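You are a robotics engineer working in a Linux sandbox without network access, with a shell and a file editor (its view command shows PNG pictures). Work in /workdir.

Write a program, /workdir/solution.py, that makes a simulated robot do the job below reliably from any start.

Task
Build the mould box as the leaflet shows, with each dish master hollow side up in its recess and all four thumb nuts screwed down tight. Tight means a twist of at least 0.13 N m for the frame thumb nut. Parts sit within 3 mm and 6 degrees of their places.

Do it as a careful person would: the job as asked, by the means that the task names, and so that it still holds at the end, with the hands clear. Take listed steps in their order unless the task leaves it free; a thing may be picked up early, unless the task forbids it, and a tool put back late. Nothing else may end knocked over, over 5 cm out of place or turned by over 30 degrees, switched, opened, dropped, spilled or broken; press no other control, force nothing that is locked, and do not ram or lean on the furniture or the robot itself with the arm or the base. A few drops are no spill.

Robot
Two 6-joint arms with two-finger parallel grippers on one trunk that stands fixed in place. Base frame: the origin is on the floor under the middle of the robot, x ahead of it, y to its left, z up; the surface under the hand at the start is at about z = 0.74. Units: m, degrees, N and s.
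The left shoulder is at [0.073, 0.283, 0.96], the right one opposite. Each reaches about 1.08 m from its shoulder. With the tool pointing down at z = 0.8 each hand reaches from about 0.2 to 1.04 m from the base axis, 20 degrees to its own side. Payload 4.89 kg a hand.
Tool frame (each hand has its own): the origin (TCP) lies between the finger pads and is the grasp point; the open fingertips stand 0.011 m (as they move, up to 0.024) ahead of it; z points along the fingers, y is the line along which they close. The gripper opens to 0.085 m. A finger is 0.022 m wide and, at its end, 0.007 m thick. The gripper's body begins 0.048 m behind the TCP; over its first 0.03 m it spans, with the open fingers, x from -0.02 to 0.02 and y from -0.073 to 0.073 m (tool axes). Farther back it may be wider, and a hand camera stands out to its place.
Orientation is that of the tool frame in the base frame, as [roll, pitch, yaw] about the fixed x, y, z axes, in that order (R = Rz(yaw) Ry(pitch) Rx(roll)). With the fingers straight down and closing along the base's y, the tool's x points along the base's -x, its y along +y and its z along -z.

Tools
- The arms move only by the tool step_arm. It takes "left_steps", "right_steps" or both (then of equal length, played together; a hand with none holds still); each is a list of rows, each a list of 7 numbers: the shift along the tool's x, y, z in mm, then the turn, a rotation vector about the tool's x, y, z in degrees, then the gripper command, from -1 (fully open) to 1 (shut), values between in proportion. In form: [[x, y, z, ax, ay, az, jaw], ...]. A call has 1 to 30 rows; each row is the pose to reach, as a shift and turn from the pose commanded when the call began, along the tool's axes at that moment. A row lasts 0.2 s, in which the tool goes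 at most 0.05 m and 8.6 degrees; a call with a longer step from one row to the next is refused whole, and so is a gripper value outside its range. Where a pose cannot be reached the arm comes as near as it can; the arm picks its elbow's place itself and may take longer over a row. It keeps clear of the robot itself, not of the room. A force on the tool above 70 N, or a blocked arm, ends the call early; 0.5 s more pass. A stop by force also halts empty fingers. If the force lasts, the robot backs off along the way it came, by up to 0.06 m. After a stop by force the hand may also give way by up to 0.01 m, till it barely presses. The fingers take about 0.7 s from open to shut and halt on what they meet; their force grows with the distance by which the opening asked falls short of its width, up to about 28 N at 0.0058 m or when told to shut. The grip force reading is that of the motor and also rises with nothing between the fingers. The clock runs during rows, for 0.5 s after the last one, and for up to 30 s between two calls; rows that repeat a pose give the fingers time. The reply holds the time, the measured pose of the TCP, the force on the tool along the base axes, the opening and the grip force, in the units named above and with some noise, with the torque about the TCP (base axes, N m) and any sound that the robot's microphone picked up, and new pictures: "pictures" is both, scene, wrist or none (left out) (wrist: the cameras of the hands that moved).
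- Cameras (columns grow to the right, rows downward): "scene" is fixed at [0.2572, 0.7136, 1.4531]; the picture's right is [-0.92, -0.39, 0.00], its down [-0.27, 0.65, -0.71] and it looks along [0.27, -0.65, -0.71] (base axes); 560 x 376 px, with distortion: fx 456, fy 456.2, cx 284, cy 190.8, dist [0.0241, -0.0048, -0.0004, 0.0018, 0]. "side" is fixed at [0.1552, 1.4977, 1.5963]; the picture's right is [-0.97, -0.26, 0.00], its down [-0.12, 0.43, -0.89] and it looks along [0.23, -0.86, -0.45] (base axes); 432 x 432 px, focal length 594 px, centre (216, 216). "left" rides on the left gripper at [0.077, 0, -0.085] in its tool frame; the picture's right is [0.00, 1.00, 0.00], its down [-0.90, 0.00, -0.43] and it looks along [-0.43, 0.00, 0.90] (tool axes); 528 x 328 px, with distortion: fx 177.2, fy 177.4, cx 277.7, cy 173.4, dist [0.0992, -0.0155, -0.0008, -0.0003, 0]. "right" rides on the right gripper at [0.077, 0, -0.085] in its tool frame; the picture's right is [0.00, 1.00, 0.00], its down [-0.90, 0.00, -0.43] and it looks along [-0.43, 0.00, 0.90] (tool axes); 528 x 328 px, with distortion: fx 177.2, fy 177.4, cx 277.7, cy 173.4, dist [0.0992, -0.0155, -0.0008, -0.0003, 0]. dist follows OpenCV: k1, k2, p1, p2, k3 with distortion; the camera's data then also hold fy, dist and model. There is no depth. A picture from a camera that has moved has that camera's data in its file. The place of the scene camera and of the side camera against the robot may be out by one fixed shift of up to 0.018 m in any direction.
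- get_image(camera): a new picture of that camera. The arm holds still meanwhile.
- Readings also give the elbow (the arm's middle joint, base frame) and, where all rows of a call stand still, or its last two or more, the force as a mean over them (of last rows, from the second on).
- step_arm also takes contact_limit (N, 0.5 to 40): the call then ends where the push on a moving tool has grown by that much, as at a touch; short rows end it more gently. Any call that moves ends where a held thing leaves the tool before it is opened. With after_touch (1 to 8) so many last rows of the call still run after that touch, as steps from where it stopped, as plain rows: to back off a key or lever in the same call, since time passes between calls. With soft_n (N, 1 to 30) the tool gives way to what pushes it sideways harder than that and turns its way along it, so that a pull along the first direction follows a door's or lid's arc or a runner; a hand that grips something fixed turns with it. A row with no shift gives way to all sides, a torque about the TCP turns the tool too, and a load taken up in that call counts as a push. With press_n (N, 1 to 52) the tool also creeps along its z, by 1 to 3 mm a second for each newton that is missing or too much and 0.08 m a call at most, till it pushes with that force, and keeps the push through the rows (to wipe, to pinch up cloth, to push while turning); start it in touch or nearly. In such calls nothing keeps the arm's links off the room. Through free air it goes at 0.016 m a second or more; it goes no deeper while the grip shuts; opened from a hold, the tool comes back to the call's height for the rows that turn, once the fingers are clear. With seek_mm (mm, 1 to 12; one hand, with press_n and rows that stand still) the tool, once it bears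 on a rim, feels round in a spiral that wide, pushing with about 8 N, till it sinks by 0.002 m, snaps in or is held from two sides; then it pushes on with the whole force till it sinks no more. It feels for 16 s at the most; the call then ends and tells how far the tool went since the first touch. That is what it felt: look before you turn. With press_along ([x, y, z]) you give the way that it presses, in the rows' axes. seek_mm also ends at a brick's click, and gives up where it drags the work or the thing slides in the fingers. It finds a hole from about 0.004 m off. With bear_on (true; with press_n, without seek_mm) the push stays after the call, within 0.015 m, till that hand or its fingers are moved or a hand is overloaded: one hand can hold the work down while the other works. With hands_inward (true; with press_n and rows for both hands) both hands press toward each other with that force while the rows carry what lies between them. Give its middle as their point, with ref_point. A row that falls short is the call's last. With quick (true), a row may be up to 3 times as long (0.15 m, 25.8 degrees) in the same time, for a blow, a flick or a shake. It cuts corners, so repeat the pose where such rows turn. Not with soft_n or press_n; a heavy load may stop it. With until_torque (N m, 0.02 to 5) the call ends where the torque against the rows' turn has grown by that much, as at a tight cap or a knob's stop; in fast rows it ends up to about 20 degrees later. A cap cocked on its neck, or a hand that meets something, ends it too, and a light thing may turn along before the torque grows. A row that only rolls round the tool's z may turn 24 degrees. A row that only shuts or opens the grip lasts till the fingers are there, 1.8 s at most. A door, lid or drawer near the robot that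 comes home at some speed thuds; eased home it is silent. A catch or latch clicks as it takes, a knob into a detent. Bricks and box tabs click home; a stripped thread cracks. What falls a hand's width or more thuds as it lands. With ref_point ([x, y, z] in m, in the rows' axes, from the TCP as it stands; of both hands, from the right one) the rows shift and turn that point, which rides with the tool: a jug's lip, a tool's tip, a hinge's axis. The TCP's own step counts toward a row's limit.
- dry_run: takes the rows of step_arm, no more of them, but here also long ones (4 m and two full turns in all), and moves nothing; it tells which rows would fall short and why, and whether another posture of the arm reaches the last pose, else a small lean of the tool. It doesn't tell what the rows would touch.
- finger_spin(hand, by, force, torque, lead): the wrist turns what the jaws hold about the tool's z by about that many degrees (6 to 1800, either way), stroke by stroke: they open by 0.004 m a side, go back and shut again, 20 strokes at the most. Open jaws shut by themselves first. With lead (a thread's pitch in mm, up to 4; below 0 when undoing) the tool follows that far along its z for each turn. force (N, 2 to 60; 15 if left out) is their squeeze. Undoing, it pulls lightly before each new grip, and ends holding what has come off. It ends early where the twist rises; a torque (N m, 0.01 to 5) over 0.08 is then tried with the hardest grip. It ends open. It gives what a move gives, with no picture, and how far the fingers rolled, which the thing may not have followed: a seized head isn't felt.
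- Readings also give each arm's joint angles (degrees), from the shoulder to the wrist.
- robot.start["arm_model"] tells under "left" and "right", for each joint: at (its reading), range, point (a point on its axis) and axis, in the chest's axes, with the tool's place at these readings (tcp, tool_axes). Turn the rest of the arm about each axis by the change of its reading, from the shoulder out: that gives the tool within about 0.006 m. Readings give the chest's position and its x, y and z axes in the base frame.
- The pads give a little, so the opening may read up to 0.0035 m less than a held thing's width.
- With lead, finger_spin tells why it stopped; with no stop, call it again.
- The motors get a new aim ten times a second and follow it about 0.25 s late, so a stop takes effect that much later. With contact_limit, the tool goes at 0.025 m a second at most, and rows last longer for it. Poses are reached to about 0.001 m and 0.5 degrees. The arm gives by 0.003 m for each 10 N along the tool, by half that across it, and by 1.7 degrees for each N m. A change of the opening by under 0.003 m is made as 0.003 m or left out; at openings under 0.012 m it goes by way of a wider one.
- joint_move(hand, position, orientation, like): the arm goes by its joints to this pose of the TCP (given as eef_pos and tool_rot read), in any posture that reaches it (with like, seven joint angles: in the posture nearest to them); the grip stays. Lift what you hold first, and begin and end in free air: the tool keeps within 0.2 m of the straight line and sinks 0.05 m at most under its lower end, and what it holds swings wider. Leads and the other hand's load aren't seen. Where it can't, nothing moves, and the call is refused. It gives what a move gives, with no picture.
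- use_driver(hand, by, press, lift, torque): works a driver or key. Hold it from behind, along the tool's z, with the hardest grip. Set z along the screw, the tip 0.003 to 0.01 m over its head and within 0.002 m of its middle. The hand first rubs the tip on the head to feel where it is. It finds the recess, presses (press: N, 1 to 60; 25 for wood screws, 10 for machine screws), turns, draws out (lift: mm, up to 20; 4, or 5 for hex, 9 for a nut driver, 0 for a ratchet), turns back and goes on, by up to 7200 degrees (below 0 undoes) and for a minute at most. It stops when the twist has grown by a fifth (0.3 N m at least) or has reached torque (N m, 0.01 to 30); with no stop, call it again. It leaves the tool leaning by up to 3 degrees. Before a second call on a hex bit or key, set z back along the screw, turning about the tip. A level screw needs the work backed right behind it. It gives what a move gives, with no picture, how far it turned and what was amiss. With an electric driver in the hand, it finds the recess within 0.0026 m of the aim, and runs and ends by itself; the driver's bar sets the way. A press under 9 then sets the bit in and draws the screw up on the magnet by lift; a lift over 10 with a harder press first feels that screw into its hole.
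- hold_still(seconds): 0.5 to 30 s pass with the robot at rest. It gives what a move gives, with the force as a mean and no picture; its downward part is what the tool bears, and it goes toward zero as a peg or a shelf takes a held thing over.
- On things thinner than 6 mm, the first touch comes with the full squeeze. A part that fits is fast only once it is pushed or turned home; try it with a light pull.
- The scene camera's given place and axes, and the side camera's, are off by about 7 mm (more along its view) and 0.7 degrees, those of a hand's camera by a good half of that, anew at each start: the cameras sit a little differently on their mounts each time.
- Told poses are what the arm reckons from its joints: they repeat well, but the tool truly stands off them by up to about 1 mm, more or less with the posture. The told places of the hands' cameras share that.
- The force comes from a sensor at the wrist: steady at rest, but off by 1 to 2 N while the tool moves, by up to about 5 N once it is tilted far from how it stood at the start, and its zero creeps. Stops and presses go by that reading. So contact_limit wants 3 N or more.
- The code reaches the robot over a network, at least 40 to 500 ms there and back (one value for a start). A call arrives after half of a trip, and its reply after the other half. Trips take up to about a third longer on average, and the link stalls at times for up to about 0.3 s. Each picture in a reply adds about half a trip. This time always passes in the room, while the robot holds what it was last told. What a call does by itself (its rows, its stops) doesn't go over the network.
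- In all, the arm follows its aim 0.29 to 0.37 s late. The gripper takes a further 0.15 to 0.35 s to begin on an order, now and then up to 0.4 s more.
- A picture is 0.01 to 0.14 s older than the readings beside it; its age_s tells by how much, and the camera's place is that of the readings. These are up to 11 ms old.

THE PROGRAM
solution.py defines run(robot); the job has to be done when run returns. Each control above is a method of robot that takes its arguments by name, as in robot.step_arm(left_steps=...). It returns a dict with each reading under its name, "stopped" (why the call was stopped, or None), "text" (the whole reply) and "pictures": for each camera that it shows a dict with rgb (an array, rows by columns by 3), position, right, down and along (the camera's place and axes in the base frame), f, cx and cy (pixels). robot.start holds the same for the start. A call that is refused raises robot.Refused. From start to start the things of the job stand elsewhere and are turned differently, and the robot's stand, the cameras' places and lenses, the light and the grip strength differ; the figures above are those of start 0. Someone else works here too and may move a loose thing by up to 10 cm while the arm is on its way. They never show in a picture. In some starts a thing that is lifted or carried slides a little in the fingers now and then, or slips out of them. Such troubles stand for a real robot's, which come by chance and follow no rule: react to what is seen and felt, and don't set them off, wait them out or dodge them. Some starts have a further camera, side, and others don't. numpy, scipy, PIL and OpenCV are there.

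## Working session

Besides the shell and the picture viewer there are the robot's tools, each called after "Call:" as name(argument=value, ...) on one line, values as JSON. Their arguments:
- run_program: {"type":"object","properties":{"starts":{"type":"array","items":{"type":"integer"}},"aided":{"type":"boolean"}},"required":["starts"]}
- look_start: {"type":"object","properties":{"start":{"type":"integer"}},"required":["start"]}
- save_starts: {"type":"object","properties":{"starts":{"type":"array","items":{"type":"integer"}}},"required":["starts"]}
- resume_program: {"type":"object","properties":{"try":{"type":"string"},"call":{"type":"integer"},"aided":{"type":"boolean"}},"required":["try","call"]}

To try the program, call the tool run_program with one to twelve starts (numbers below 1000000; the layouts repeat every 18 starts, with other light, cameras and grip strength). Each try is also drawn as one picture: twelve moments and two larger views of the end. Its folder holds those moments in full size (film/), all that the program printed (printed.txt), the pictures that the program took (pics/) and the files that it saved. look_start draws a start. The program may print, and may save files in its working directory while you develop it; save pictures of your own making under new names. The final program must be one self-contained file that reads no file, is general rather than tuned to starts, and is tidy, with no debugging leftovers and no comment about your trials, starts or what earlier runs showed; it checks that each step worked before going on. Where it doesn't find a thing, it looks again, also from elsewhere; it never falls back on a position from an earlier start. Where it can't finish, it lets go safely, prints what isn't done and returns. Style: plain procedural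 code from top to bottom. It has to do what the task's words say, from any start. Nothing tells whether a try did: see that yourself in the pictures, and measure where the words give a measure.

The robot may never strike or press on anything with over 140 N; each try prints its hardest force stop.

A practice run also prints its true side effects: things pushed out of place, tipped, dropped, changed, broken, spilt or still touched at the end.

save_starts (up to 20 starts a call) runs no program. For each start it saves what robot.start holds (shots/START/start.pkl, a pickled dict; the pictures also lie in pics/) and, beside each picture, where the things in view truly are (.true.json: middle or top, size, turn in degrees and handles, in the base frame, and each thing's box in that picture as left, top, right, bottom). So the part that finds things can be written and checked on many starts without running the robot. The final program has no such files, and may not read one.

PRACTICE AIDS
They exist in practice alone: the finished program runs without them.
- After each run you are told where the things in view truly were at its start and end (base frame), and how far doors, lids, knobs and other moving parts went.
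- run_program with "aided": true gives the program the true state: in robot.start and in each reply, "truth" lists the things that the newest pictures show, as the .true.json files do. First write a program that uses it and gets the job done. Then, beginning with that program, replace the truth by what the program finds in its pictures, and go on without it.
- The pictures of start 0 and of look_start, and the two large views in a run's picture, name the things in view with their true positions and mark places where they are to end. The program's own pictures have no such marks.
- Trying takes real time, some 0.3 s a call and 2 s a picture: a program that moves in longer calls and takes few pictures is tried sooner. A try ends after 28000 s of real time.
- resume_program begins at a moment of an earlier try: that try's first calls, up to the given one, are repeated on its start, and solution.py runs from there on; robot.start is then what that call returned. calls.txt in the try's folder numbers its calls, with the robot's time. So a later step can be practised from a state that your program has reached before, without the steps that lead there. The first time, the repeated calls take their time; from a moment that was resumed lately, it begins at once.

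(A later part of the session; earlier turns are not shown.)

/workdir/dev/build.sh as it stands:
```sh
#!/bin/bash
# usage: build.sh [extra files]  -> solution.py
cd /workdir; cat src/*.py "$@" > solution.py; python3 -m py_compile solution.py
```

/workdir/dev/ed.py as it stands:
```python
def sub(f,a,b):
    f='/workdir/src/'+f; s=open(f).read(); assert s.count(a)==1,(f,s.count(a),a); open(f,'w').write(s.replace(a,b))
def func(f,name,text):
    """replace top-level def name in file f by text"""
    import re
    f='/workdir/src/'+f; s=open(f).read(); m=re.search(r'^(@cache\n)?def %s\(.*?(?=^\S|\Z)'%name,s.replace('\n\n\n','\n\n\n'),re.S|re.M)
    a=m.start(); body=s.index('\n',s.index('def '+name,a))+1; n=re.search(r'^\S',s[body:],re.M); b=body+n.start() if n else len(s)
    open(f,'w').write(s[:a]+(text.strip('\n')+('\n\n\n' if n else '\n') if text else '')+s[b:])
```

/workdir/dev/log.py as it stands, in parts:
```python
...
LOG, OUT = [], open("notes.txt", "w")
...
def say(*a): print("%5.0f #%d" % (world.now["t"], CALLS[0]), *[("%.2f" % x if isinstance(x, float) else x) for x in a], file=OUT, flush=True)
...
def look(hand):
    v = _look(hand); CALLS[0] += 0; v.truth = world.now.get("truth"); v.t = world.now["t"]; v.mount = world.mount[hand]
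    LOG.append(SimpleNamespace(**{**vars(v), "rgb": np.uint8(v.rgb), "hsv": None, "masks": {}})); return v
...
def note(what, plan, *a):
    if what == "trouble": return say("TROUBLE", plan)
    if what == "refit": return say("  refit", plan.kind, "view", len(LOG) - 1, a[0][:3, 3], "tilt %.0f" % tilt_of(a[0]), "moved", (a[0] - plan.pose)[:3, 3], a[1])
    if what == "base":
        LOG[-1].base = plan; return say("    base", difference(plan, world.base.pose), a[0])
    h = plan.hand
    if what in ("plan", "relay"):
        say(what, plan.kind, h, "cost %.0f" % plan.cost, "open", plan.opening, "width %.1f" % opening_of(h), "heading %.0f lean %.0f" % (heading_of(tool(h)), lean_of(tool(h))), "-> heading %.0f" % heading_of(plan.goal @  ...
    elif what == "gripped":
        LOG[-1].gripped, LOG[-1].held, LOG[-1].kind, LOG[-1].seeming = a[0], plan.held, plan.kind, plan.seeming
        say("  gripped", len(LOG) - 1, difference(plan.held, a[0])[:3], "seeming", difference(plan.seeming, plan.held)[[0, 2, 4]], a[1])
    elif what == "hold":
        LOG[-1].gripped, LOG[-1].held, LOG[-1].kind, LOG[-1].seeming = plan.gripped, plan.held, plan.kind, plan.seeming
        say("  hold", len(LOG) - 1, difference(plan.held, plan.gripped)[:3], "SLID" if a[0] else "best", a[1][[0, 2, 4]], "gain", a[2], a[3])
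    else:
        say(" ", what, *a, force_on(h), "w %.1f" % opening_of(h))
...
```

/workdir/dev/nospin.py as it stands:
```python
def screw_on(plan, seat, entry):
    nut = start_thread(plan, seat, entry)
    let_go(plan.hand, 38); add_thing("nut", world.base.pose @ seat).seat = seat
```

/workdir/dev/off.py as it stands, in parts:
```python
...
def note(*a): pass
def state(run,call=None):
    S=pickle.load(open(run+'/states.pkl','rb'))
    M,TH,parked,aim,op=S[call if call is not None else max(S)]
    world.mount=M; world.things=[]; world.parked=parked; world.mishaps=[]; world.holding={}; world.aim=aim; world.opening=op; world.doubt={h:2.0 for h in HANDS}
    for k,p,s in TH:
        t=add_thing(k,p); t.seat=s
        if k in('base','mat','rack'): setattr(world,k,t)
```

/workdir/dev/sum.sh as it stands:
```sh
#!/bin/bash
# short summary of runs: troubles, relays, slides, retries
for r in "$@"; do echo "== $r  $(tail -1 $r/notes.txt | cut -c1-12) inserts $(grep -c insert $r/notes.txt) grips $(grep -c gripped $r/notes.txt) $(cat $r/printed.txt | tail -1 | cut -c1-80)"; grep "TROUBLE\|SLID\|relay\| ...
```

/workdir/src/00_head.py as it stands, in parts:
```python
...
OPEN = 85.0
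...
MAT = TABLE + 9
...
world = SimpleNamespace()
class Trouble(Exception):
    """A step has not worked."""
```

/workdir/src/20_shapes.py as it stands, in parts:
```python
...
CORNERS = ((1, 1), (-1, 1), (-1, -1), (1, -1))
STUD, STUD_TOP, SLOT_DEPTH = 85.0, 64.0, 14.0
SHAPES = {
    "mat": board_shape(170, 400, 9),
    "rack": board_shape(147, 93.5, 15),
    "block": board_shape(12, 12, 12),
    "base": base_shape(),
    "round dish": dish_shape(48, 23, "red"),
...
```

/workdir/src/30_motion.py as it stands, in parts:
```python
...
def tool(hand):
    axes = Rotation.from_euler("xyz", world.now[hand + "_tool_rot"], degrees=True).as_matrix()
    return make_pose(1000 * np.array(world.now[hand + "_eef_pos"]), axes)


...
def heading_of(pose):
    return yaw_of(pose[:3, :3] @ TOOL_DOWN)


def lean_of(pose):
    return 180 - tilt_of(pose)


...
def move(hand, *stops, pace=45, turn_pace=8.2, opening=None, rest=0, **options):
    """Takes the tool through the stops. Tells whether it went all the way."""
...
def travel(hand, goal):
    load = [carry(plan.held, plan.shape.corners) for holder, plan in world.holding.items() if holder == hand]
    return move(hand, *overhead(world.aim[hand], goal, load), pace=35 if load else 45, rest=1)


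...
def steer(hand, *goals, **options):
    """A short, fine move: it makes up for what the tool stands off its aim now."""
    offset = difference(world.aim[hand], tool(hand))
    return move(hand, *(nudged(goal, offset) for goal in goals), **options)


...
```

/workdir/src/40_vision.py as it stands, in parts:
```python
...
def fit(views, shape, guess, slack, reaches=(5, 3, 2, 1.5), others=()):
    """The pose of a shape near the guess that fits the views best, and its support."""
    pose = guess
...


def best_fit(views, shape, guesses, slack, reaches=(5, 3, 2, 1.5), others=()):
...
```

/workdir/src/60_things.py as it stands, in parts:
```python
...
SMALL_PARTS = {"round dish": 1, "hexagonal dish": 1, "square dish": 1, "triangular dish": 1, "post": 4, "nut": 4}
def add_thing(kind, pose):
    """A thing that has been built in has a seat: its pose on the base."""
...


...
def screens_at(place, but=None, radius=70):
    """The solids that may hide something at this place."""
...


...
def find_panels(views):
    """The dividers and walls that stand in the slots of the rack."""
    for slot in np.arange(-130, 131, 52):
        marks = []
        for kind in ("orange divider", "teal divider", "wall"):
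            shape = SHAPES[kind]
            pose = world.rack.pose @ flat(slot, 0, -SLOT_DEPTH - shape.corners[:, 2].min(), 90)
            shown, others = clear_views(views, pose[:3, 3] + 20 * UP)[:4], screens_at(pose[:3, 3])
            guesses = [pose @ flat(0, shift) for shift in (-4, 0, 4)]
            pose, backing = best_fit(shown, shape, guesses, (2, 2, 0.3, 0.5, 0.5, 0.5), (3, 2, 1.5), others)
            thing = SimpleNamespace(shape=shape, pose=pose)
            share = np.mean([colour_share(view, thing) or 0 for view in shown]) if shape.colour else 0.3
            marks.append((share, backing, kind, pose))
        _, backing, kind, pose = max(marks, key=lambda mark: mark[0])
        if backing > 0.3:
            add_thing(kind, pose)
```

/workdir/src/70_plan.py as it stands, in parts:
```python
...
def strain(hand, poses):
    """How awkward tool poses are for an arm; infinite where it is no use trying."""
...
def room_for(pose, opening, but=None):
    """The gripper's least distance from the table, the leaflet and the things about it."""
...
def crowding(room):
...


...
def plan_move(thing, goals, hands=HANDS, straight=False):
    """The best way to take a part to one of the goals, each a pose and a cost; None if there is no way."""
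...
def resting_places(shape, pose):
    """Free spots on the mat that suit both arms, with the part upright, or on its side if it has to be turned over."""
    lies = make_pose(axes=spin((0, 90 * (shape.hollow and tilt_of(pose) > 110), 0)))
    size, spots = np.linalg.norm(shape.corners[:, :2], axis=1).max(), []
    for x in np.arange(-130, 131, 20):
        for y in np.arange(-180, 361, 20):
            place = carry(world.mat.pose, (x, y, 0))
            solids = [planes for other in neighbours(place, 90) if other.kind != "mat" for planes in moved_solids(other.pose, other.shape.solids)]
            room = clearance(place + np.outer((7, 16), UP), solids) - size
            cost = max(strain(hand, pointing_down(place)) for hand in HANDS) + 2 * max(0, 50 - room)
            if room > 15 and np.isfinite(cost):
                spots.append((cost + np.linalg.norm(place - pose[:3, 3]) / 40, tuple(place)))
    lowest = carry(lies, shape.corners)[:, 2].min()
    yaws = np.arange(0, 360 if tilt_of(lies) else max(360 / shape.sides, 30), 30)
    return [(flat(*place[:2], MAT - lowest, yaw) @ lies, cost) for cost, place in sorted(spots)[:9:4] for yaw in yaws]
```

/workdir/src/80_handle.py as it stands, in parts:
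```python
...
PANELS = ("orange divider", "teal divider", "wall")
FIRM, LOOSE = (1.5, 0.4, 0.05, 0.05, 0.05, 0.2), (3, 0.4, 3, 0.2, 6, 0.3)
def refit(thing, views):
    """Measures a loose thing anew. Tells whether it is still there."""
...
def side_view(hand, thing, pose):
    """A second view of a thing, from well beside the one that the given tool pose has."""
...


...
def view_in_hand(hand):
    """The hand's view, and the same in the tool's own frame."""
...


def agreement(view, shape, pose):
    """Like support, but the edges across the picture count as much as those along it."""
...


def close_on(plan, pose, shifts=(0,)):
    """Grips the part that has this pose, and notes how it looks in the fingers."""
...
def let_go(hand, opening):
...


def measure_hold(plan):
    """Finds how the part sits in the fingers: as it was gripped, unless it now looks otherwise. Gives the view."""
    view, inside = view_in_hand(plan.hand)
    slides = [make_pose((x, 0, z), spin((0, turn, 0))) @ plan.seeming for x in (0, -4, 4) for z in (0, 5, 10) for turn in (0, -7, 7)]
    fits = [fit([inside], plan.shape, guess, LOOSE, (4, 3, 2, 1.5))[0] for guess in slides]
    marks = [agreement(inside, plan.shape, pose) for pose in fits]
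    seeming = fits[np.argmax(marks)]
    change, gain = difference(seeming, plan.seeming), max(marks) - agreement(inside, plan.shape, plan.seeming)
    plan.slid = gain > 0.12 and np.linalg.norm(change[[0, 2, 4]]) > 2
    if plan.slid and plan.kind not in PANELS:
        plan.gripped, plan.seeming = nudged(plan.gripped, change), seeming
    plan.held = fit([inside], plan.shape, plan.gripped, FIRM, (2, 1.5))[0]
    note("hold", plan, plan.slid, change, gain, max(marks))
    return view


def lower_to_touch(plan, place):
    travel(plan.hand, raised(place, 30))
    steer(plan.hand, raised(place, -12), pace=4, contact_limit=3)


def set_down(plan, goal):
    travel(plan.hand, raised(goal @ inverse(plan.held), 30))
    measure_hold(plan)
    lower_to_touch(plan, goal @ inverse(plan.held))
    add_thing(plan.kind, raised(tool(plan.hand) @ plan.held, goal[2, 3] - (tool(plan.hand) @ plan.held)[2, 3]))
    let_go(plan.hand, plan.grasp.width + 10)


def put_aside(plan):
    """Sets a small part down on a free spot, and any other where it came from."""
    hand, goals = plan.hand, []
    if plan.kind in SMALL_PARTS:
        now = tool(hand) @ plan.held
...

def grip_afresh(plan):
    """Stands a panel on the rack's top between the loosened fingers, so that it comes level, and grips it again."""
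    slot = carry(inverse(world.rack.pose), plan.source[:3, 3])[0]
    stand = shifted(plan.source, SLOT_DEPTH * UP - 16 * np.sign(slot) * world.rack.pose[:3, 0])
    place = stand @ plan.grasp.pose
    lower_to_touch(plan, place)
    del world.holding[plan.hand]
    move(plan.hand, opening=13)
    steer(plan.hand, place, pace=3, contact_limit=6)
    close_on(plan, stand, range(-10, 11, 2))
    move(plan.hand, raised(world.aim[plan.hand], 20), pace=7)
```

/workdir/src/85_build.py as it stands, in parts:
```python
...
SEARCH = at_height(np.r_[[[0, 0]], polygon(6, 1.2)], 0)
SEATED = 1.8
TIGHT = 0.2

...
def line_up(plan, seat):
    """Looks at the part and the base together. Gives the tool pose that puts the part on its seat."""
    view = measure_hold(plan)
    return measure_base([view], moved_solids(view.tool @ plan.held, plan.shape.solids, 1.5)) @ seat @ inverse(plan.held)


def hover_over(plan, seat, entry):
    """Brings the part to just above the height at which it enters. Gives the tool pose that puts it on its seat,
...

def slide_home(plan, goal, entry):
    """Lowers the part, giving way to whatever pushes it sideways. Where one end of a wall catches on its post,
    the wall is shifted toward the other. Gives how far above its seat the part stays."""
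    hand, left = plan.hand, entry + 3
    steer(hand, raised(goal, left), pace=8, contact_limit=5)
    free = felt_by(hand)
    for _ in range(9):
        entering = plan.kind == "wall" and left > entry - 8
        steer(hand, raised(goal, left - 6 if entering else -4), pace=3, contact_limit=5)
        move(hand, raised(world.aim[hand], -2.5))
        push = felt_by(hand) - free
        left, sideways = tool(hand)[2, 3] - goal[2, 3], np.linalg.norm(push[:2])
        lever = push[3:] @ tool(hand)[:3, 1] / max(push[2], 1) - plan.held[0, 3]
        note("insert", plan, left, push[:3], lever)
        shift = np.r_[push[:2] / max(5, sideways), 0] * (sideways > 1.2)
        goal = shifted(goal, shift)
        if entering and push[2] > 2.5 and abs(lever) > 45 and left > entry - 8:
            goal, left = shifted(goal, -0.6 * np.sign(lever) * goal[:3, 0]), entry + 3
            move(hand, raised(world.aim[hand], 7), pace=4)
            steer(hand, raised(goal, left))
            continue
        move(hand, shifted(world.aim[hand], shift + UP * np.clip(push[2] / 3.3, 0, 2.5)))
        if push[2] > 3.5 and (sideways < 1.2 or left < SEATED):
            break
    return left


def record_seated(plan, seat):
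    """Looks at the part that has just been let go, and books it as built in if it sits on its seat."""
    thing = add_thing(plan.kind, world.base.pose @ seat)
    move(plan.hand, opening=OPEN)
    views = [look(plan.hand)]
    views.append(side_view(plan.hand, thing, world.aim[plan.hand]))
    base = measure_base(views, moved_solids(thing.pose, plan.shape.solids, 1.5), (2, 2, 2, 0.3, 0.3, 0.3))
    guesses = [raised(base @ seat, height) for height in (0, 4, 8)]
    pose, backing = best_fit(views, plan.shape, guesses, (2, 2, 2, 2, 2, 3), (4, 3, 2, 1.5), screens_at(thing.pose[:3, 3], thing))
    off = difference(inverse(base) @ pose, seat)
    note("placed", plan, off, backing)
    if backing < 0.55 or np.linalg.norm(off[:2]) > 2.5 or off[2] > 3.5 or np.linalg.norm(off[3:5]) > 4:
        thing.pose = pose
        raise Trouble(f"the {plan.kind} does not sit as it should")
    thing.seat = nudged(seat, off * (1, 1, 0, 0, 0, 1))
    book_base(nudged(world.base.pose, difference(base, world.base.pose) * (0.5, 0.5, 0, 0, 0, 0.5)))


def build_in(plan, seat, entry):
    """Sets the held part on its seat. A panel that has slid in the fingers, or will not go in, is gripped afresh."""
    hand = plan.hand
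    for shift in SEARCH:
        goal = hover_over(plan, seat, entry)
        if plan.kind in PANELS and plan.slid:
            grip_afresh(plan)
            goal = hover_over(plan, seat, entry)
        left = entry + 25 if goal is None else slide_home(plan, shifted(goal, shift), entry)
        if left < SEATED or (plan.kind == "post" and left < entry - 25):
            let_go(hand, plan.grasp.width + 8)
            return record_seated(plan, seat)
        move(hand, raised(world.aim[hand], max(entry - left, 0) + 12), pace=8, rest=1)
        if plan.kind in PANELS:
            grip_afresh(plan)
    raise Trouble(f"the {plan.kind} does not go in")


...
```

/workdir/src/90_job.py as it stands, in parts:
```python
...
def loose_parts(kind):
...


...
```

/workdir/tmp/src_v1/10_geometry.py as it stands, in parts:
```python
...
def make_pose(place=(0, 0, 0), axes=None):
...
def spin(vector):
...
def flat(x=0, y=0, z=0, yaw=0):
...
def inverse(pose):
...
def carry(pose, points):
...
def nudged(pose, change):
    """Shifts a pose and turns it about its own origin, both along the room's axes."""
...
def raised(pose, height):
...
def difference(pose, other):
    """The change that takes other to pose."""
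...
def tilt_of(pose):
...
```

View /workdir/start0/pics/000_scene.png

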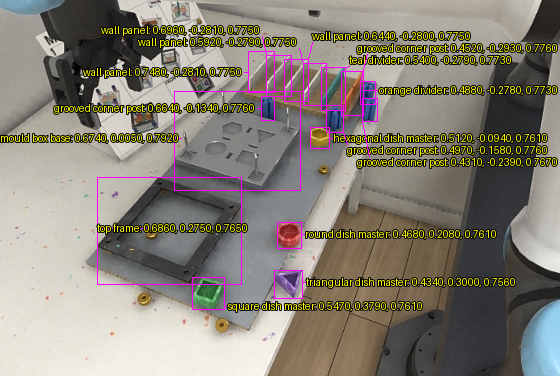

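```bash
cd /workdir && cat > tmp/e1.py <<'EOF'
exec(open('/workdir/dev/ed.py').read())
func('80_handle.py','grip_afresh','''
def grip_afresh(plan):
    """Stands a panel on the rack's top between the loosened fingers, so that it comes level, and grips it again."""
    hand, height = plan.hand, -plan.shape.corners[:, 2].min()
    stands = [world.rack.pose @ flat(x, 0, height, yaw) for x in np.r_[SLOTS[:-1] + 16, SLOTS[1:] - 16] for yaw in (90, 270)]
    stand = min(stands, key=lambda stand: strain(hand, stand @ plan.grasp.pose) + crowding(room_for(stand @ plan.grasp.pose, 14) - 3))
    lower_to_touch(plan, stand @ plan.grasp.pose)
    del world.holding[hand]
    move(hand, opening=13)
    steer(hand, stand @ plan.grasp.pose, pace=3, contact_limit=6)
    close_on(plan, stand, range(-10, 11, 2))
    move(hand, raised(world.aim[hand], 20), pace=7)
''')
sub('20_shapes.py','STUD, STUD_TOP, SLOT_DEPTH = 85.0, 64.0, 14.0','STUD, STUD_TOP = 85.0, 64.0\nSLOTS, SLOT_DEPTH = np.arange(-130, 131, 52), 14.0')
sub('60_things.py','for slot in np.arange(-130, 131, 52):','for slot in SLOTS:')
func('80_handle.py','measure_hold','''
def measure_hold(plan):
    """Finds how the part sits in the fingers: as it was gripped, unless it now looks otherwise. Gives the view.
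    A panel is seen edge-on, so only touch can tell that it has slid."""
    view, inside = view_in_hand(plan.hand)
    if plan.kind not in PANELS:
        slides = [make_pose((x, 0, z), spin((0, turn, 0))) @ plan.seeming for x in (0, -4, 4) for z in (0, 5, 10) for turn in (0, -7, 7)]
        fits = [fit([inside], plan.shape, guess, LOOSE, (4, 3, 2, 1.5))[0] for guess in slides]
        seeming = max(fits, key=lambda pose: agreement(inside, plan.shape, pose))
        change, gain = difference(seeming, plan.seeming), agreement(inside, plan.shape, seeming) - agreement(inside, plan.shape, plan.seeming)
        if gain > 0.12 and np.linalg.norm(change[[0, 2, 4]]) > 2:
            note("slid", plan, change, gain)
            plan.gripped, plan.seeming = nudged(plan.gripped, change), seeming
    plan.held = fit([inside], plan.shape, plan.gripped, FIRM, (2, 1.5))[0]
    note("hold", plan)
    return view
''')
func('80_handle.py','lower_to_touch','''
def lower_to_touch(plan, place):
    travel(plan.hand, raised(place, 30))
    steer(plan.hand, raised(place, -12), pace=4, contact_limit=3)
    miss = difference(tool(plan.hand), place)
    if np.linalg.norm(miss[:2]) > 5 or not -11 < miss[2] < 22:
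        move(plan.hand, raised(world.aim[plan.hand], 25), pace=8)
        raise Trouble(f"the {plan.kind} finds no rest there")
''')
func('80_handle.py','set_down','''
def set_down(plan, goal):
    """Lets a part go at the goal, and sees how it has come to rest."""
    hand = plan.hand
    travel(hand, raised(goal @ inverse(plan.held), 30))
    measure_hold(plan)
    lower_to_touch(plan, goal @ inverse(plan.held))
    thing = add_thing(plan.kind, raised(tool(hand) @ plan.held, goal[2, 3] - (tool(hand) @ plan.held)[2, 3]))
    let_go(hand, plan.grasp.width + 14)
    move(hand, opening=OPEN)
    refit(thing, [look(hand), side_view(hand, thing, world.aim[hand])])
''')
sub('70_plan.py','''    lies = make_pose(axes=spin((0, 90 * (shape.hollow and tilt_of(pose) > 110), 0)))
''','')
sub('70_plan.py','''    lowest = carry(lies, shape.corners)[:, 2].min()
    yaws = np.arange(0, 360 if tilt_of(lies) else max(360 / shape.sides, 30), 30)
    return [(flat(*place[:2], MAT - lowest, yaw) @ lies, cost) for cost, place in sorted(spots)[:9:4] for yaw in yaws]''',
'''    squat, goals = np.ptp(shape.corners[:, 2]) < 1.2 * size, []
    for tilt in [90] if shape.hollow and tilt_of(pose) > 110 else [0, 40][:1 + squat]:
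        lies = make_pose(axes=spin((0, tilt, 0)))
        z = MAT - carry(lies, shape.corners)[:, 2].min()
        yaws = np.arange(0, 360 if tilt else max(360 / shape.sides, 30), 30)
        goals += [(flat(*place[:2], z, yaw) @ lies, cost + 2 * tilt) for cost, place in sorted(spots)[:9:4] for yaw in yaws]
    return goals''')
sub('70_plan.py','''with the part upright, or on its side if it has to be turned over."""''','''with the part upright, or on its side if it has to be turned over.
    A squat part may also be let go leaning, as it rights itself."""''')
sub('85_build.py','SEATED = 1.8\n','')
sub('85_build.py','def slide_home(','''def seated(left, entry):
    return left < min(entry / 2, 4)


def slide_home(''')
sub('85_build.py','(sideways < 1.2 or left < SEATED)','(sideways < 1.2 or seated(left, entry))')
sub('85_build.py','if left < SEATED or (plan.kind','if seated(left, entry) or (plan.kind')
sub('85_build.py','''        if plan.kind in PANELS and plan.slid:
            grip_afresh(plan)
            goal = hover_over(plan, seat, entry)
''','')
sub('85_build.py','A panel that has slid in the fingers, or will not go in, is gripped afresh.','A panel that will not go in is gripped afresh.')
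sub('85_build.py','''    guesses = [raised(base @ seat, height) for height in (0, 4, 8)]
    pose, backing = best_fit(views, plan.shape, guesses, (2, 2, 2, 2, 2, 3), (4, 3, 2, 1.5), screens_at(thing.pose[:3, 3], thing))
''','''    others, guesses = screens_at(thing.pose[:3, 3], thing), [raised(base @ seat, height) for height in (0, 4, 8)]
    pose, backing = fit(views, plan.shape, base @ seat, (2, 2, 0.1, 0.1, 0.1, 3), (3, 2, 1.5), others)
    elsewhere = best_fit(views, plan.shape, guesses, (2, 2, 2, 2, 2, 3), (4, 3, 2, 1.5), others)
    note("seated", plan, backing, elsewhere[1], difference(elsewhere[0], pose))
    if elsewhere[1] > backing + 0.1:
        pose, backing = elsewhere
''')
sub('85_build.py','if backing < 0.55 or','if backing < 0.5 or')
s=open('/workdir/dev/log.py').read()
s=s.replace('''say("  hold", len(LOG) - 1, difference(plan.held, plan.gripped)[:3], "SLID" if a[0] else "best", a[1][[0, 2, 4]], "gain", a[2], a[3])''','''say("  hold", len(LOG) - 1, difference(plan.held, plan.gripped)[:3])''')
open('/workdir/dev/log.py','w').write(s)
s=open('/workdir/dev/sum.sh').read().replace('SLID','slid'); open('/workdir/dev/sum.sh','w').write(s)
EOF
python3 tmp/e1.py && dev/build.sh dev/log.py dev/nospin.py && cat > tmp/t1.py <<'EOF'
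exec(open('/workdir/dev/off.py').read())
state('/workdir/runs/019_start3')
for k in SMALL_PARTS:
    s=SHAPES[k]; print(k, np.ptp(s.corners[:,2]), np.linalg.norm(s.corners[:,:2],axis=1).max())
def use(h): pass
def in_reach(*a): return True
for t in loose_parts('nut'):
    print(t.pose[:3,3], tilt_of(t.pose)); t0=time.time()
    p=plan_move(t,resting_places(t.shape,t.pose)); print(time.time()-t0, p and (p.hand,p.cost,lean_of(t.pose@p.grasp.pose),heading_of(t.pose@p.grasp.pose),tilt_of(p.goal),lean_of(p.goal@p.grasp.pose)))
EOF
python3 tmp/t1.py; grep -h "placed" runs/019_*/notes.txt | awk '{print $(NF-5)}' | head -0; grep -h placed runs/019_start6/notes.txt | cut -c1-110
```

```text
round dish 24.0 23.049350428567895
hexagonal dish 24.0 25.403411844343537
square dish 24.0 28.284271247461902
triangular dish 24.0 27.999999999999993
post 54.0 18.384776310850235
nut 12.0 10.86431464453268
[654.  466.1 750.7] 90.02508055600472
4.673089504241943 ('left', np.float64(147.17086262543623), np.float64(59.97494503107768), np.float64(82.9160877822081), np.float64(180.0), np.float64(29.99999999999997))
  164 #112   placed [ 0.  -0.4  0.2 -0.2 -0.5 -0. ] 0.91 [-0.3  0.3  0.4] w 85.2
  206 #142   placed [-0.1  0.1  0.1 -0.3 -0.1  0.4] 0.85 [ 0.4 -0.4  0.3] w 84.8
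  247 #172   placed [-0.3 -0.5  0.1 -0.5 -0.3 -0.5] 0.83 [-0.3 -0.1  0.2] w 84.8
  292 #207   placed [-0.2 -0.2  0.1  0.3  1.6 -0.7] 0.85 [ 0.2 -1.   0.2] w 84.8
  334 #241   placed [ 0.3 -0.1  0.1 -0.4 -0.  -0. ] 0.92 [ 0.7 -1.6  0.1] w 84.8
  372 #271   placed [ 0.   0.1  1.1 -0.1 -0.2  0.3] 0.94 [ 0.2 -0.4  1. ] w 84.8
  418 #305   placed [ 0.6 -0.3  0.1 -0.3 -0.6 -0.1] 0.86 [ 0.5 -1.4 -0.1] w 85.2
  466 #343   placed [ 0.4 -0.3  0.   0.1 -0.7 -0.4] 0.84 [ 0.4 -0.7  0.3] w 85.2
  508 #374   placed [ 0.3  0.3 -0.6  0.2 -0.5 -0.4] 0.88 [ 1.  -0.5  0.7] w 85.2
  586 #429   placed [ 0.3  0.  -0.6 -0.1 -0.6  0.3] 0.88 [ 0.7 -1.7 -0.5] w 85.2
  634 #467   placed [-0.8 -0.5 -0.2  0.1 -0.  -0.3] 0.85 [ 0.9 -1.1  0.4] w 84.8
  701 #516   placed [-0.6 -0.3  0.4  1.  -0.4 -0.1] 0.90 [ 0.2 -0.9 -0.2] w 85.2
  748 #554   placed [0.1 0.7 0.5 0.1 0.7 0. ] 0.93 [ 0.5 -0.7 -0.2] w 84.8
  794 #592   placed [-0.5  0.6  0.5 -0.2  1.5 -0.4] 0.90 [ 0.4 -1.2  0.4] w 85.2
  832 #623   placed [-0.4 -0.6  0.2  0.1  0.1  0. ] 0.80 [ 0.1 -0.4  0. ] w 84.8
```

```bash
cd /workdir && sed -i 's/cost + 2 \* tilt) for cost/cost + tilt) for cost/' src/70_plan.py && dev/build.sh dev/log.py dev/nospin.py && python3 tmp/t1.py | tail -1
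```

```text
1.3724935054779053 ('left', np.float64(115.54857385812161), np.float64(44.97496377031342), np.float64(82.90446608330046), np.float64(140.0), np.float64(4.999999999999915))
```

Call:
run_program(starts=[1,2,5,7], aided=true)

```text
start 1: the program ran to its end; ended at 1179 s after 650 calls; force stops 0; side effects: none; picture: runs/020_start1/film.png
truly, at the start (base frame, m): mould box base middle [0.719, -0.152, 0.792], turned -92.0 degrees; round dish master middle [0.463, 0.175, 0.76], turned 132.0 degrees; hexagonal dish master middle [0.485, 0.027, 0.761], turned -98.0 degrees; square dish master middle [0.547, 0.26, 0.761], turned 68.0 degrees; triangular dish master middle [0.544, 0.104, 0.761], turned -138.0 degrees; orange divider middle [0.498, -0.377, 0.773], turned -91.0 degrees; teal divider middle [0.55, -0.378, 0.773], turned -91.0 degrees; grooved corner post middle [0.482, -0.03, 0.776], turned 114.0 degrees; grooved corner post middle [0.618, -0.01, 0.776], turned -179.0 degrees; grooved corner post middle [0.439, -0.38, 0.767], turned -70.0 degrees; grooved corner post middle [0.467, -0.278, 0.776], turned -122.0 degrees; wall panel middle [0.602, -0.379, 0.775], turned -91.0 degrees; wall panel middle [0.654, -0.38, 0.775], turned -91.0 degrees; wall panel middle [0.706, -0.381, 0.775], turned -91.0 degrees; wall panel middle [0.758, -0.382, 0.775], turned -91.0 degrees; top frame middle [0.697, 0.174, 0.765], turned -91.0 degrees
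truly, at the end (base frame, m): mould box base middle [0.719, -0.152, 0.792], turned -92.0 degrees; round dish master middle [0.76, -0.114, 0.778], turned 129.0 degrees; hexagonal dish master middle [0.757, -0.194, 0.778], turned -151.0 degrees; square dish master middle [0.68, -0.111, 0.778], turned 88.0 degrees; triangular dish master middle [0.675, -0.19, 0.778], turned -93.0 degrees; orange divider middle [0.719, -0.152, 0.788], turned -92.0 degrees; teal divider middle [0.718, -0.152, 0.788], turned 178.0 degrees; grooved corner post middle [0.63, -0.234, 0.794], turned 87.0 degrees; grooved corner post middle [0.8, -0.241, 0.794], turned -93.0 degrees; grooved corner post middle [0.807, -0.071, 0.794], turned -92.0 degrees; grooved corner post middle [0.637, -0.064, 0.794], turned -93.0 degrees; wall panel middle [0.715, -0.238, 0.796], turned 178.0 degrees; wall panel middle [0.721, -0.068, 0.796], turned 178.0 degrees; wall panel middle [0.804, -0.156, 0.796], turned -92.0 degrees; wall panel middle [0.633, -0.149, 0.796], turned -92.0 degrees; top frame middle [0.719, -0.152, 0.825], turned -92.0 degrees
The mould box is built.

start 2: the program ran to its end; ended at 931 s after 685 calls; force stops 0; side effects: none; picture: runs/020_start2/film.png
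truly, at the start (base frame, m): mould box base middle [0.647, -0.038, 0.792], turned -78.0 degrees; round dish master middle [0.415, 0.274, 0.761], turned 123.0 degrees; hexagonal dish master middle [0.462, 0.027, 0.761], turned 24.0 degrees; square dish master middle [0.451, 0.382, 0.757], turned -86.0 degrees; triangular dish master middle [0.372, 0.37, 0.754], turned 37.0 degrees; orange divider middle [0.434, -0.319, 0.773], turned -90.0 degrees; teal divider middle [0.486, -0.319, 0.773], turned -90.0 degrees; grooved corner post middle [0.395, -0.075, 0.776], turned -170.0 degrees; grooved corner post middle [0.488, 0.138, 0.776], turned 63.0 degrees; grooved corner post middle [0.488, -0.201, 0.776], turned -110.0 degrees; grooved corner post middle [0.397, -0.231, 0.776], turned 102.0 degrees; wall panel middle [0.538, -0.319, 0.775], turned -90.0 degrees; wall panel middle [0.59, -0.319, 0.775], turned -90.0 degrees; wall panel middle [0.642, -0.319, 0.775], turned -90.0 degrees; wall panel middle [0.694, -0.319, 0.775], turned -90.0 degrees; top frame middle [0.624, 0.236, 0.765], turned -90.0 degrees
truly, at the end (base frame, m): mould box base middle [0.647, -0.037, 0.792], turned -78.0 degrees; round dish master middle [0.678, 0.01, 0.778], turned 130.0 degrees; hexagonal dish master middle [0.694, -0.067, 0.778], turned 42.0 degrees; square dish master middle [0.6, -0.006, 0.778], turned -78.0 degrees; triangular dish master middle [0.61, -0.096, 0.778], turned 42.0 degrees; orange divider middle [0.647, -0.037, 0.788], turned 102.0 degrees; teal divider middle [0.647, -0.037, 0.788], turned -168.0 degrees; grooved corner post middle [0.747, -0.103, 0.794], turned -167.0 degrees; grooved corner post middle [0.581, -0.138, 0.794], turned 102.0 degrees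; grooved corner post middle [0.712, 0.064, 0.794], turned -79.0 degrees; grooved corner post middle [0.546, 0.028, 0.794], turned 103.0 degrees; wall panel middle [0.664, -0.12, 0.796], turned -168.0 degrees; wall panel middle [0.63, 0.047, 0.796], turned -168.0 degrees; wall panel middle [0.564, -0.055, 0.796], turned -78.0 degrees; wall panel middle [0.729, -0.019, 0.796], turned -78.0 degrees; top frame middle [0.647, -0.037, 0.825], turned -78.0 degrees
The mould box is built.

start 5: the program ran to its end; ended at 1308 s after 987 calls; force stops 0; side effects: none; picture: runs/020_start5/film.png
truly, at the start (base frame, m): mould box base middle [0.66, -0.101, 0.792], turned -86.0 degrees; round dish master middle [0.468, 0.318, 0.758], turned -24.0 degrees; hexagonal dish master middle [0.411, -0.178, 0.761], turned 106.0 degrees; square dish master middle [0.39, 0.271, 0.758], turned 0.0 degrees; triangular dish master middle [0.451, 0.111, 0.761], turned -60.0 degrees; orange divider middle [0.443, -0.38, 0.773], turned -90.0 degrees; teal divider middle [0.495, -0.379, 0.773], turned -90.0 degrees; grooved corner post middle [0.505, -0.207, 0.776], turned -18.0 degrees; grooved corner post middle [0.555, -0.272, 0.776], turned 178.0 degrees; grooved corner post middle [0.414, -0.377, 0.776], turned 94.0 degrees; grooved corner post middle [0.379, -0.03, 0.767], turned 172.0 degrees; wall panel middle [0.547, -0.379, 0.775], turned -90.0 degrees; wall panel middle [0.599, -0.379, 0.775], turned -90.0 degrees; wall panel middle [0.651, -0.378, 0.775], turned -90.0 degrees; wall panel middle [0.703, -0.378, 0.775], turned -90.0 degrees; top frame middle [0.629, 0.176, 0.765], turned -90.0 degrees
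truly, at the end (base frame, m): mould box base middle [0.66, -0.1, 0.792], turned -86.0 degrees; round dish master middle [0.697, -0.057, 0.778], turned -15.0 degrees; hexagonal dish master middle [0.703, -0.137, 0.778], turned 94.0 degrees; square dish master middle [0.617, -0.063, 0.778], turned 4.0 degrees; triangular dish master middle [0.621, -0.142, 0.778], turned -86.0 degrees; orange divider middle [0.661, -0.1, 0.788], turned 94.0 degrees; teal divider middle [0.661, -0.1, 0.788], turned 4.0 degrees; grooved corner post middle [0.57, -0.021, 0.794], turned 4.0 degrees; grooved corner post middle [0.739, -0.009, 0.794], turned 94.0 degrees; grooved corner post middle [0.751, -0.179, 0.794], turned 95.0 degrees; grooved corner post middle [0.582, -0.191, 0.794], turned -176.0 degrees; wall panel middle [0.666, -0.185, 0.796], turned 4.0 degrees; wall panel middle [0.654, -0.016, 0.796], turned 4.0 degrees; wall panel middle [0.576, -0.106, 0.796], turned -86.0 degrees; wall panel middle [0.745, -0.093, 0.796], turned -86.0 degrees; top frame middle [0.66, -0.099, 0.825], turned -86.0 degrees
The mould box is built.

start 7: the program ran to its end; ended at 967 s after 634 calls; force stops 0; side effects: none; picture: runs/020_start7/film.png
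truly, at the start (base frame, m): mould box base middle [0.532, -0.092, 0.792], turned -95.0 degrees; round dish master middle [0.387, 0.254, 0.761], turned 78.0 degrees; hexagonal dish master middle [0.321, 0.033, 0.761], turned 125.0 degrees; square dish master middle [0.353, 0.336, 0.759], turned -172.0 degrees; triangular dish master middle [0.333, 0.121, 0.761], turned -97.0 degrees; orange divider middle [0.324, -0.359, 0.773], turned -95.0 degrees; teal divider middle [0.376, -0.364, 0.773], turned -95.0 degrees; grooved corner post middle [0.403, 0.029, 0.776], turned 102.0 degrees; grooved corner post middle [0.337, -0.135, 0.776], turned -50.0 degrees; grooved corner post middle [0.514, -0.251, 0.776], turned 124.0 degrees; grooved corner post middle [0.303, -0.187, 0.776], turned 98.0 degrees; wall panel middle [0.428, -0.369, 0.775], turned -95.0 degrees; wall panel middle [0.48, -0.374, 0.775], turned -95.0 degrees; wall panel middle [0.531, -0.379, 0.775], turned -95.0 degrees; wall panel middle [0.583, -0.383, 0.775], turned -95.0 degrees; top frame middle [0.565, 0.176, 0.765], turned -95.0 degrees
truly, at the end (base frame, m): mould box base middle [0.532, -0.092, 0.792], turned -95.0 degrees; round dish master middle [0.575, -0.056, 0.778], turned 73.0 degrees; hexagonal dish master middle [0.568, -0.136, 0.778], turned 144.0 degrees; square dish master middle [0.496, -0.049, 0.778], turned 174.0 degrees; triangular dish master middle [0.486, -0.128, 0.778], turned -96.0 degrees; orange divider middle [0.532, -0.092, 0.788], turned 85.0 degrees; teal divider middle [0.532, -0.092, 0.788], turned 175.0 degrees; grooved corner post middle [0.455, 0.001, 0.794], turned 85.0 degrees; grooved corner post middle [0.624, -0.015, 0.794], turned -95.0 degrees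; grooved corner post middle [0.44, -0.169, 0.794], turned 84.0 degrees; grooved corner post middle [0.609, -0.185, 0.794], turned 85.0 degrees; wall panel middle [0.524, -0.177, 0.796], turned 175.0 degrees; wall panel middle [0.54, -0.008, 0.796], turned 175.0 degrees; wall panel middle [0.617, -0.099, 0.796], turned -95.0 degrees; wall panel middle [0.447, -0.083, 0.796], turned -95.0 degrees; top frame middle [0.532, -0.091, 0.825], turned -95.0 degrees
Stopped: the nut could not be built in.
```

```bash
cd /workdir && N=22 dev/sum.sh runs/020_*
```

```text
== runs/020_start1   1168 #645   inserts 24 grips 19 The mould box is built.
   23 #11     left hand out of reach, approached as far as the arm can row 8 (row 8: joint 3 at its end (1 is at the shoulder); short by 0.011 m and 0
   25 #13     left hand out of reach, approached as far as the arm can row 1 (row 1: joint 3 at its end (1 is at the shoulder); short by 0.006 m and 4
   36 #19     left hand out of reach, approached as far as the arm can row 4 (row 4: joint 3 at its end (1 is at the shoulder); short by 0.024 m and 7
== runs/020_start2    922 #680   inserts 29 grips 19 The mould box is built.
  401 #290   slid [-0.2 -0.3  8.   0.2 -0.  -0.1] 0.32 [ 0.8 -0.8 -0.6] w 26.0
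  914 #675   slid [ 0.8 -0.   2.   0.   1.8  0. ] 0.58 [ 0.4 -0.6 -1.3] w 21.3
== runs/020_start5   1300 #982   inserts 60 grips 30 The mould box is built.
   30 #19     left hand out of reach, approached as far as the arm can row 5 (row 5: joint 3 at its end (1 is at the shoulder); short by 0.011 m and 4
  429 #314   slid [-0.3 -0.   4.3 -0.1 -0.2  0.1] 0.28 [-0.2  1.2  0.2] w 26.0
  519 #379 TROUBLE the fingers met something on the way to the post
  708 #535   met [0.  0.  0.8] w 6.0
  773 #586   met [-0.4  1.4  2. ] w 6.0
  792 #597   met [-0.2  0.8  1.5] w 6.0
  875 #663   met [-0.1  1.1  0.9] w 6.0
  895 #674   met [-0.1  1.7  0.7] w 6.0
  979 #738   met [0.2 0.9 1.3] w 6.0
  992 #746 TROUBLE the wall does not go in
 1253 #949 relay nut right cost 111 open 38 width 21.3 heading -5 lean 30 -> heading -0 [460.1 135.9 759.8]
== runs/020_start7    934 #633 T inserts 27 grips 27 Stopped: the nut could not be built in.
  468 #324   slid [-0.5 -0.1  3.9  0.   0.2 -0. ] 0.20 [-1.5  0.1 -0.4] w 26.0
  842 #593   missed [-0.6 -0.5  1.3] w 0.0
  847 #596 TROUBLE the grip missed the nut
  856 #602 TROUBLE the nut cannot be gripped where it lies
  922 #626    stop: stopped in row 1 (right hand): the held thing left the tool; the commanded pose is now the measured one
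  922 #626 TROUBLE the nut has slipped out of the fingers
  934 #633 TROUBLE the nut cannot be gripped where it lies
```

```bash
cd /workdir && awk '$1>=505 && $1<=1130' runs/020_start5/notes.txt | grep -v "base \[\|hold" | cut -c1-150 | head -120
```

```text
  513 #374   refit post view 91 [ 554.8 -271.8  775.8] tilt 0 moved [-0.1  0.2  0. ] 0.69
  519 #379 TROUBLE the fingers met something on the way to the post
  519 #379 STEP post
  526 #385   refit post view 93 [ 554.9 -271.9  775.8] tilt 0 moved [ 0.  -0.1  0.1] 0.68
  533 #391   gripped 94 [ 1.   0.2 -0. ] seeming [-0.  -0.5 -0.9] 0.74
  534 #392 plan post right cost 19 open 42 width 26.0 heading 88 lean 0 -> heading 4 [738.3  -9.3 793. ]
  551 #401   insert 0.74 [-2.3 -1.8  1.3] 33.25 [-1.9 -0.6  2. ] w 26.0
  555 #405   insert 0.74 [-1.1 -0.6  6.4] 14.56 [-0.7  0.6  7.1] w 26.0
  564 #413   seated 0.85 0.86 [-0.2 -0.   0.1  0.   0.7 -0.2] [-0.2  1.4  0.9] w 85.2
  564 #413   placed [-0.   0.3 -0.  -0.   0.   0.1] 0.85 [-0.2  1.4  0.9] w 85.2
  564 #413 STEP wall
  572 #419   refit wall view 100 [ 547.5 -383.7  774.3] tilt 0 moved [ 0.1  5.7 -0. ] 0.77
  577 #425   gripped 101 [-0.4  0.1 -0. ] seeming [-0.8 -0.5  0.7] 0.57
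  578 #426 plan wall right cost 7 open 22 width 6.0 heading -90 lean 0 -> heading 4 [ 666.6 -185.2  795. ]
  590 #435   insert 49.77 [ 0.5 -0.4  4.6] 60.85 [0.8 0.5 4.8] w 6.0
  596 #440   insert 49.97 [-0.3  0.3  5.4] 59.59 [0.  1.2 5.6] w 6.0
  601 #445   insert 49.97 [0.3 0.  4.8] 72.44 [0.6 0.9 5. ] w 6.0
  606 #450   insert 49.86 [-0.3 -0.3  5. ] 63.34 [0.  0.6 5.2] w 6.0
  611 #455   insert 49.86 [-0.3  0.3  5. ] 66.77 [0.  1.2 5.2] w 6.0
  616 #460   insert 49.66 [-0.2  0.3  4.9] 64.34 [0.1 1.2 5.1] w 6.0
  621 #465   insert 44.86 [-0.5 -0.1  0.2] -61.33 [-0.2  0.8  0.4] w 6.0
  625 #469   insert 36.46 [-0.3  0.4  0. ] -16.85 [0.  1.3 0.2] w 6.0
  631 #473   insert -0.24 [-0.6  0.   4.9] 37.57 [-0.3  0.9  5.1] w 6.0
  642 #481   seated 0.87 0.87 [-0.1 -0.2 -0.4 -0.3  0.4 -0.1] [-0.2  0.9  0.3] w 85.2
  642 #481   placed [-0.4 -0.3 -0.  -0.  -0.1  0. ] 0.87 [-0.2  0.9  0.3] w 85.2
  642 #481 STEP wall
  649 #487   refit wall view 107 [ 599.1 -382.6  774.4] tilt 0 moved [-0.1  7.  -0. ] 0.78
  655 #493   gripped 108 [2.9 0.1 0. ] seeming [ 1.8 -0.2  0.8] 0.73
  656 #494 plan wall right cost 7 open 22 width 6.0 heading -90 lean 0 -> heading 4 [653.7 -15.6 794.7]
  668 #503   insert 44.96 [-0.2  0.  -0.3] -43.12 [-0.4  0.9  0.2] w 6.0
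  672 #507   insert 36.66 [0.  0.4 0. ] 22.72 [-0.2  1.3  0.5] w 6.0
  678 #511   insert 0.26 [-0.7 -0.3  4.6] 16.45 [-0.9  0.6  5.1] w 6.0
  688 #519   seated 0.86 0.94 [-0.9 -0.3  0.7 -1.3 -0.2 -0. ] [-0.4  0.8  0.7] w 85.2
  688 #519   placed [-0.   0.5  0.   0.  -0.1  0.3] 0.86 [-0.4  0.8  0.7] w 85.2
  688 #519 STEP wall
  696 #525   refit wall view 114 [ 651.5 -383.9  774.4] tilt 0 moved [ 0.6  4.2 -0. ] 0.70
  701 #531   gripped 115 [1.1 0.1 0. ] seeming [ 1.2 -0.3  0.1] 0.52
  703 #532 plan wall right cost 15 open 22 width 6.0 heading -89 lean 0 -> heading -86 [ 575.4 -106.7  794.6]
  708 #535   met [0.  0.  0.8] w 6.0
  719 #542   gripped 117 [5.9 0.1 0. ] seeming [ 0.3 -0.6  0.2] 0.88
  732 #552   insert 46.99 [-2.  -0.1  0.2] -84.20 [-2.2  0.8  0.8] w 6.0
  736 #556   insert 39.49 [-0.7  0.3 -0.3] -12.49 [-0.9  1.2  0.3] w 6.0
  742 #560   insert 1.09 [-2.2 -0.5  4.7] 21.06 [-2.4  0.4  5.3] w 6.0
  753 #568   seated 0.87 0.89 [ 0.2 -0.3 -0.7  0.1 -0.3  0. ] [-0.1  1.9  0.9] w 85.2
  753 #568   placed [ 0.   0.8 -0.1  0.1  0.  -0. ] 0.87 [-0.1  1.9  0.9] w 85.2
  753 #568 STEP wall
  760 #574   refit wall view 123 [ 703.4 -391.5  774.7] tilt 0 moved [ 0.7  0.3 -0. ] 0.65
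  766 #582   gripped 124 [2.3 0.1 0. ] seeming [1.8 0.2 0.3] 0.54
  767 #583 plan wall right cost 17 open 22 width 6.0 heading -90 lean 0 -> heading -86 [745.1 -94.1 795.1]
  773 #586   met [-0.4  1.4  2. ] w 6.0
  784 #593   gripped 126 [-5.3  0.1  0. ] seeming [ 1.  -0.3  0.7] 0.55
  792 #597   met [-0.2  0.8  1.5] w 6.0
  804 #604   gripped 128 [10.8  0.1 -0. ] seeming [ 0.4 -1.1  0.6] 0.60
  817 #614   insert 50.19 [-0.6 -1.2  3.8] 30.49 [-0.2 -0.8  3.9] w 6.0
  821 #618   insert 49.69 [ 0.3 -2.8  6.6] 44.01 [ 0.7 -2.4  6.7] w 6.0
  825 #622   insert 49.69 [-0.6 -1.   7. ] 67.60 [-0.2 -0.6  7.1] w 6.0
  830 #627   insert 49.49 [-0.5 -0.3  4.3] 87.56 [-0.1  0.1  4.4] w 6.0
  835 #632   insert 49.19 [-0.9  0.   5.7] 70.90 [-0.5  0.4  5.8] w 6.0
  840 #637   insert 49.69 [-0.6  0.3  5. ] 51.91 [-0.2  0.7  5.1] w 6.0
  846 #642   insert 49.49 [-1.   0.1  3.8] 78.69 [-0.6  0.5  3.9] w 6.0
  851 #647   insert 46.49 [-0.5 -1.7  0.6] -110.45 [-0.1 -1.3  0.7] w 6.0
  855 #651   insert 38.29 [ 0.3 -3.6  1.2] -110.19 [ 0.7 -3.2  1.3] w 6.0
  868 #659   gripped 131 [ 7.   0.2 -0. ] seeming [-0.1 -1.2  0.5] 0.60
  875 #663   met [-0.1  1.1  0.9] w 6.0
  887 #670   gripped 133 [ 7.4  0.1 -0. ] seeming [ 0.4 -2.2  1.4] 0.58
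  895 #674   met [-0.1  1.7  0.7] w 6.0
  907 #681   gripped 135 [10.7  0.1  0. ] seeming [ 0.2 -0.4 -0.6] 0.60
  920 #691   insert 52.69 [-0.1 -1.4  5.2] 75.92 [-0.4 -0.2  5.7] w 6.0
  925 #696   insert 52.58 [-0.6 -0.2  4.7] 59.65 [-0.9  1.   5.2] w 6.0
  930 #701   insert 52.27 [ 0.1 -0.7  4.2] 83.36 [-0.2  0.5  4.7] w 6.0
  935 #706   insert 43.57 [ 0.3 -1.2  0.4] -24.03 [0.  0.  0.9] w 6.0
  939 #710   insert 34.97 [ 0.6 -1.1  0.8] -12.52 [0.3 0.1 1.3] w 6.0
  945 #714   insert 7.77 [ 1.4 -1.9  4. ] -1.83 [ 1.1 -0.7  4.5] w 6.0
  949 #718   insert 6.87 [ 2.  -2.5  6. ] 6.69 [ 1.7 -1.3  6.5] w 6.0
  953 #722   insert 6.07 [ 1.3 -1.3  5.3] 14.93 [ 1.  -0.1  5.8] w 6.0
  957 #726   insert 5.87 [ 2.1 -1.4  5.4] 11.96 [ 1.8 -0.2  5.9] w 6.0
  971 #734   gripped 138 [11.6  0.  -0. ] seeming [ 0.6 -2.5  0.3] 0.58
  979 #738   met [0.2 0.9 1.3] w 6.0
  990 #745   gripped 140 [-3.1  0.2  0. ] seeming [ 0.6 -0.4  0. ] 0.58
  992 #746 TROUBLE the wall does not go in
 1009 #757   refit wall view 143 [ 703.  -386.4  774.7] tilt 0 moved [-0.5  5.6 -0. ] 0.80
 1009 #757 STEP wall
 1014 #763   refit wall view 145 [ 702.9 -382.2  774.7] tilt 0 moved [-0.1  4.2 -0. ] 0.69
 1020 #771   gripped 146 [1.  0.1 0. ] seeming [ 0.2 -0.4 -0.2] 0.68
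 1022 #772 plan wall right cost 18 open 22 width 6.0 heading -90 lean 0 -> heading -86 [745.1 -94.1 795.1]
 1033 #781   insert 50.25 [ 0.5 -1.   4.6] 77.46 [0.2 0.4 4.6] w 6.0
 1038 #786   insert 50.24 [-0.2 -2.   4.7] 97.11 [-0.5 -0.6  4.7] w 6.0
 1043 #791   insert 50.34 [ 0.  -1.   4.4] 77.29 [-0.3  0.4  4.4] w 6.0
 1048 #796   insert 50.04 [-0.3 -2.2  6.7] 81.22 [-0.6 -0.8  6.7] w 6.0
 1053 #801   insert 50.34 [ 0.6 -1.3  4.7] 98.70 [0.3 0.1 4.7] w 6.0
 1058 #806   insert 44.24 [ 0.1 -1.   0.5] 161.99 [-0.2  0.4  0.5] w 6.0
 1062 #810   insert 35.44 [ 0.3 -1.2  0. ] 182.87 [0.  0.2 0. ] w 6.0
 1068 #814   insert 0.24 [ 0.1 -1.1  5. ] 41.20 [-0.2  0.3  5. ] w 6.0
 1079 #822   seated 0.92 0.92 [ 0.   0.  -0.   0.1 -0.1  0. ] [-0.3  0.6  0.5] w 84.8
 1079 #822   placed [-0.1 -0.1 -0.   0.   0.   0.1] 0.92 [-0.3  0.6  0.5] w 84.8
 1079 #822 STEP frame
 1085 #828   refit frame view 152 [629.1 176.9 765.3] tilt 0 moved [ 0.7  0.4 -0.1] 0.75
 1092 #834   gripped 153 [-0.2  0.4  0. ] seeming [0.  0.2 0. ] 0.76
 1093 #835 plan frame right cost 8 open 40 width 24.0 heading 1 lean 0 -> heading 4 [ 660.1 -100.4  823.8]
 1106 #844   insert 1.00 [ 0.  -1.2  4.8] -20.13 [ 0.5 -0.8  4.3] w 24.0
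 1115 #852   seated 0.78 0.79 [ 0.1 -0.   0.3  0.   0.1 -0. ] [ 0.3 -0.1  0.8] w 85.2
 1115 #852   placed [-0.6  0.1  0.2  0.1  0.   0.1] 0.78 [ 0.3 -0.1  0.8] w 85.2
 1115 #852 STEP nut
 1126 #859   refit nut view 159 [480.9 242.6 755. ] tilt 0 moved [ 0.4  0.1 -0.1] 0.81
```

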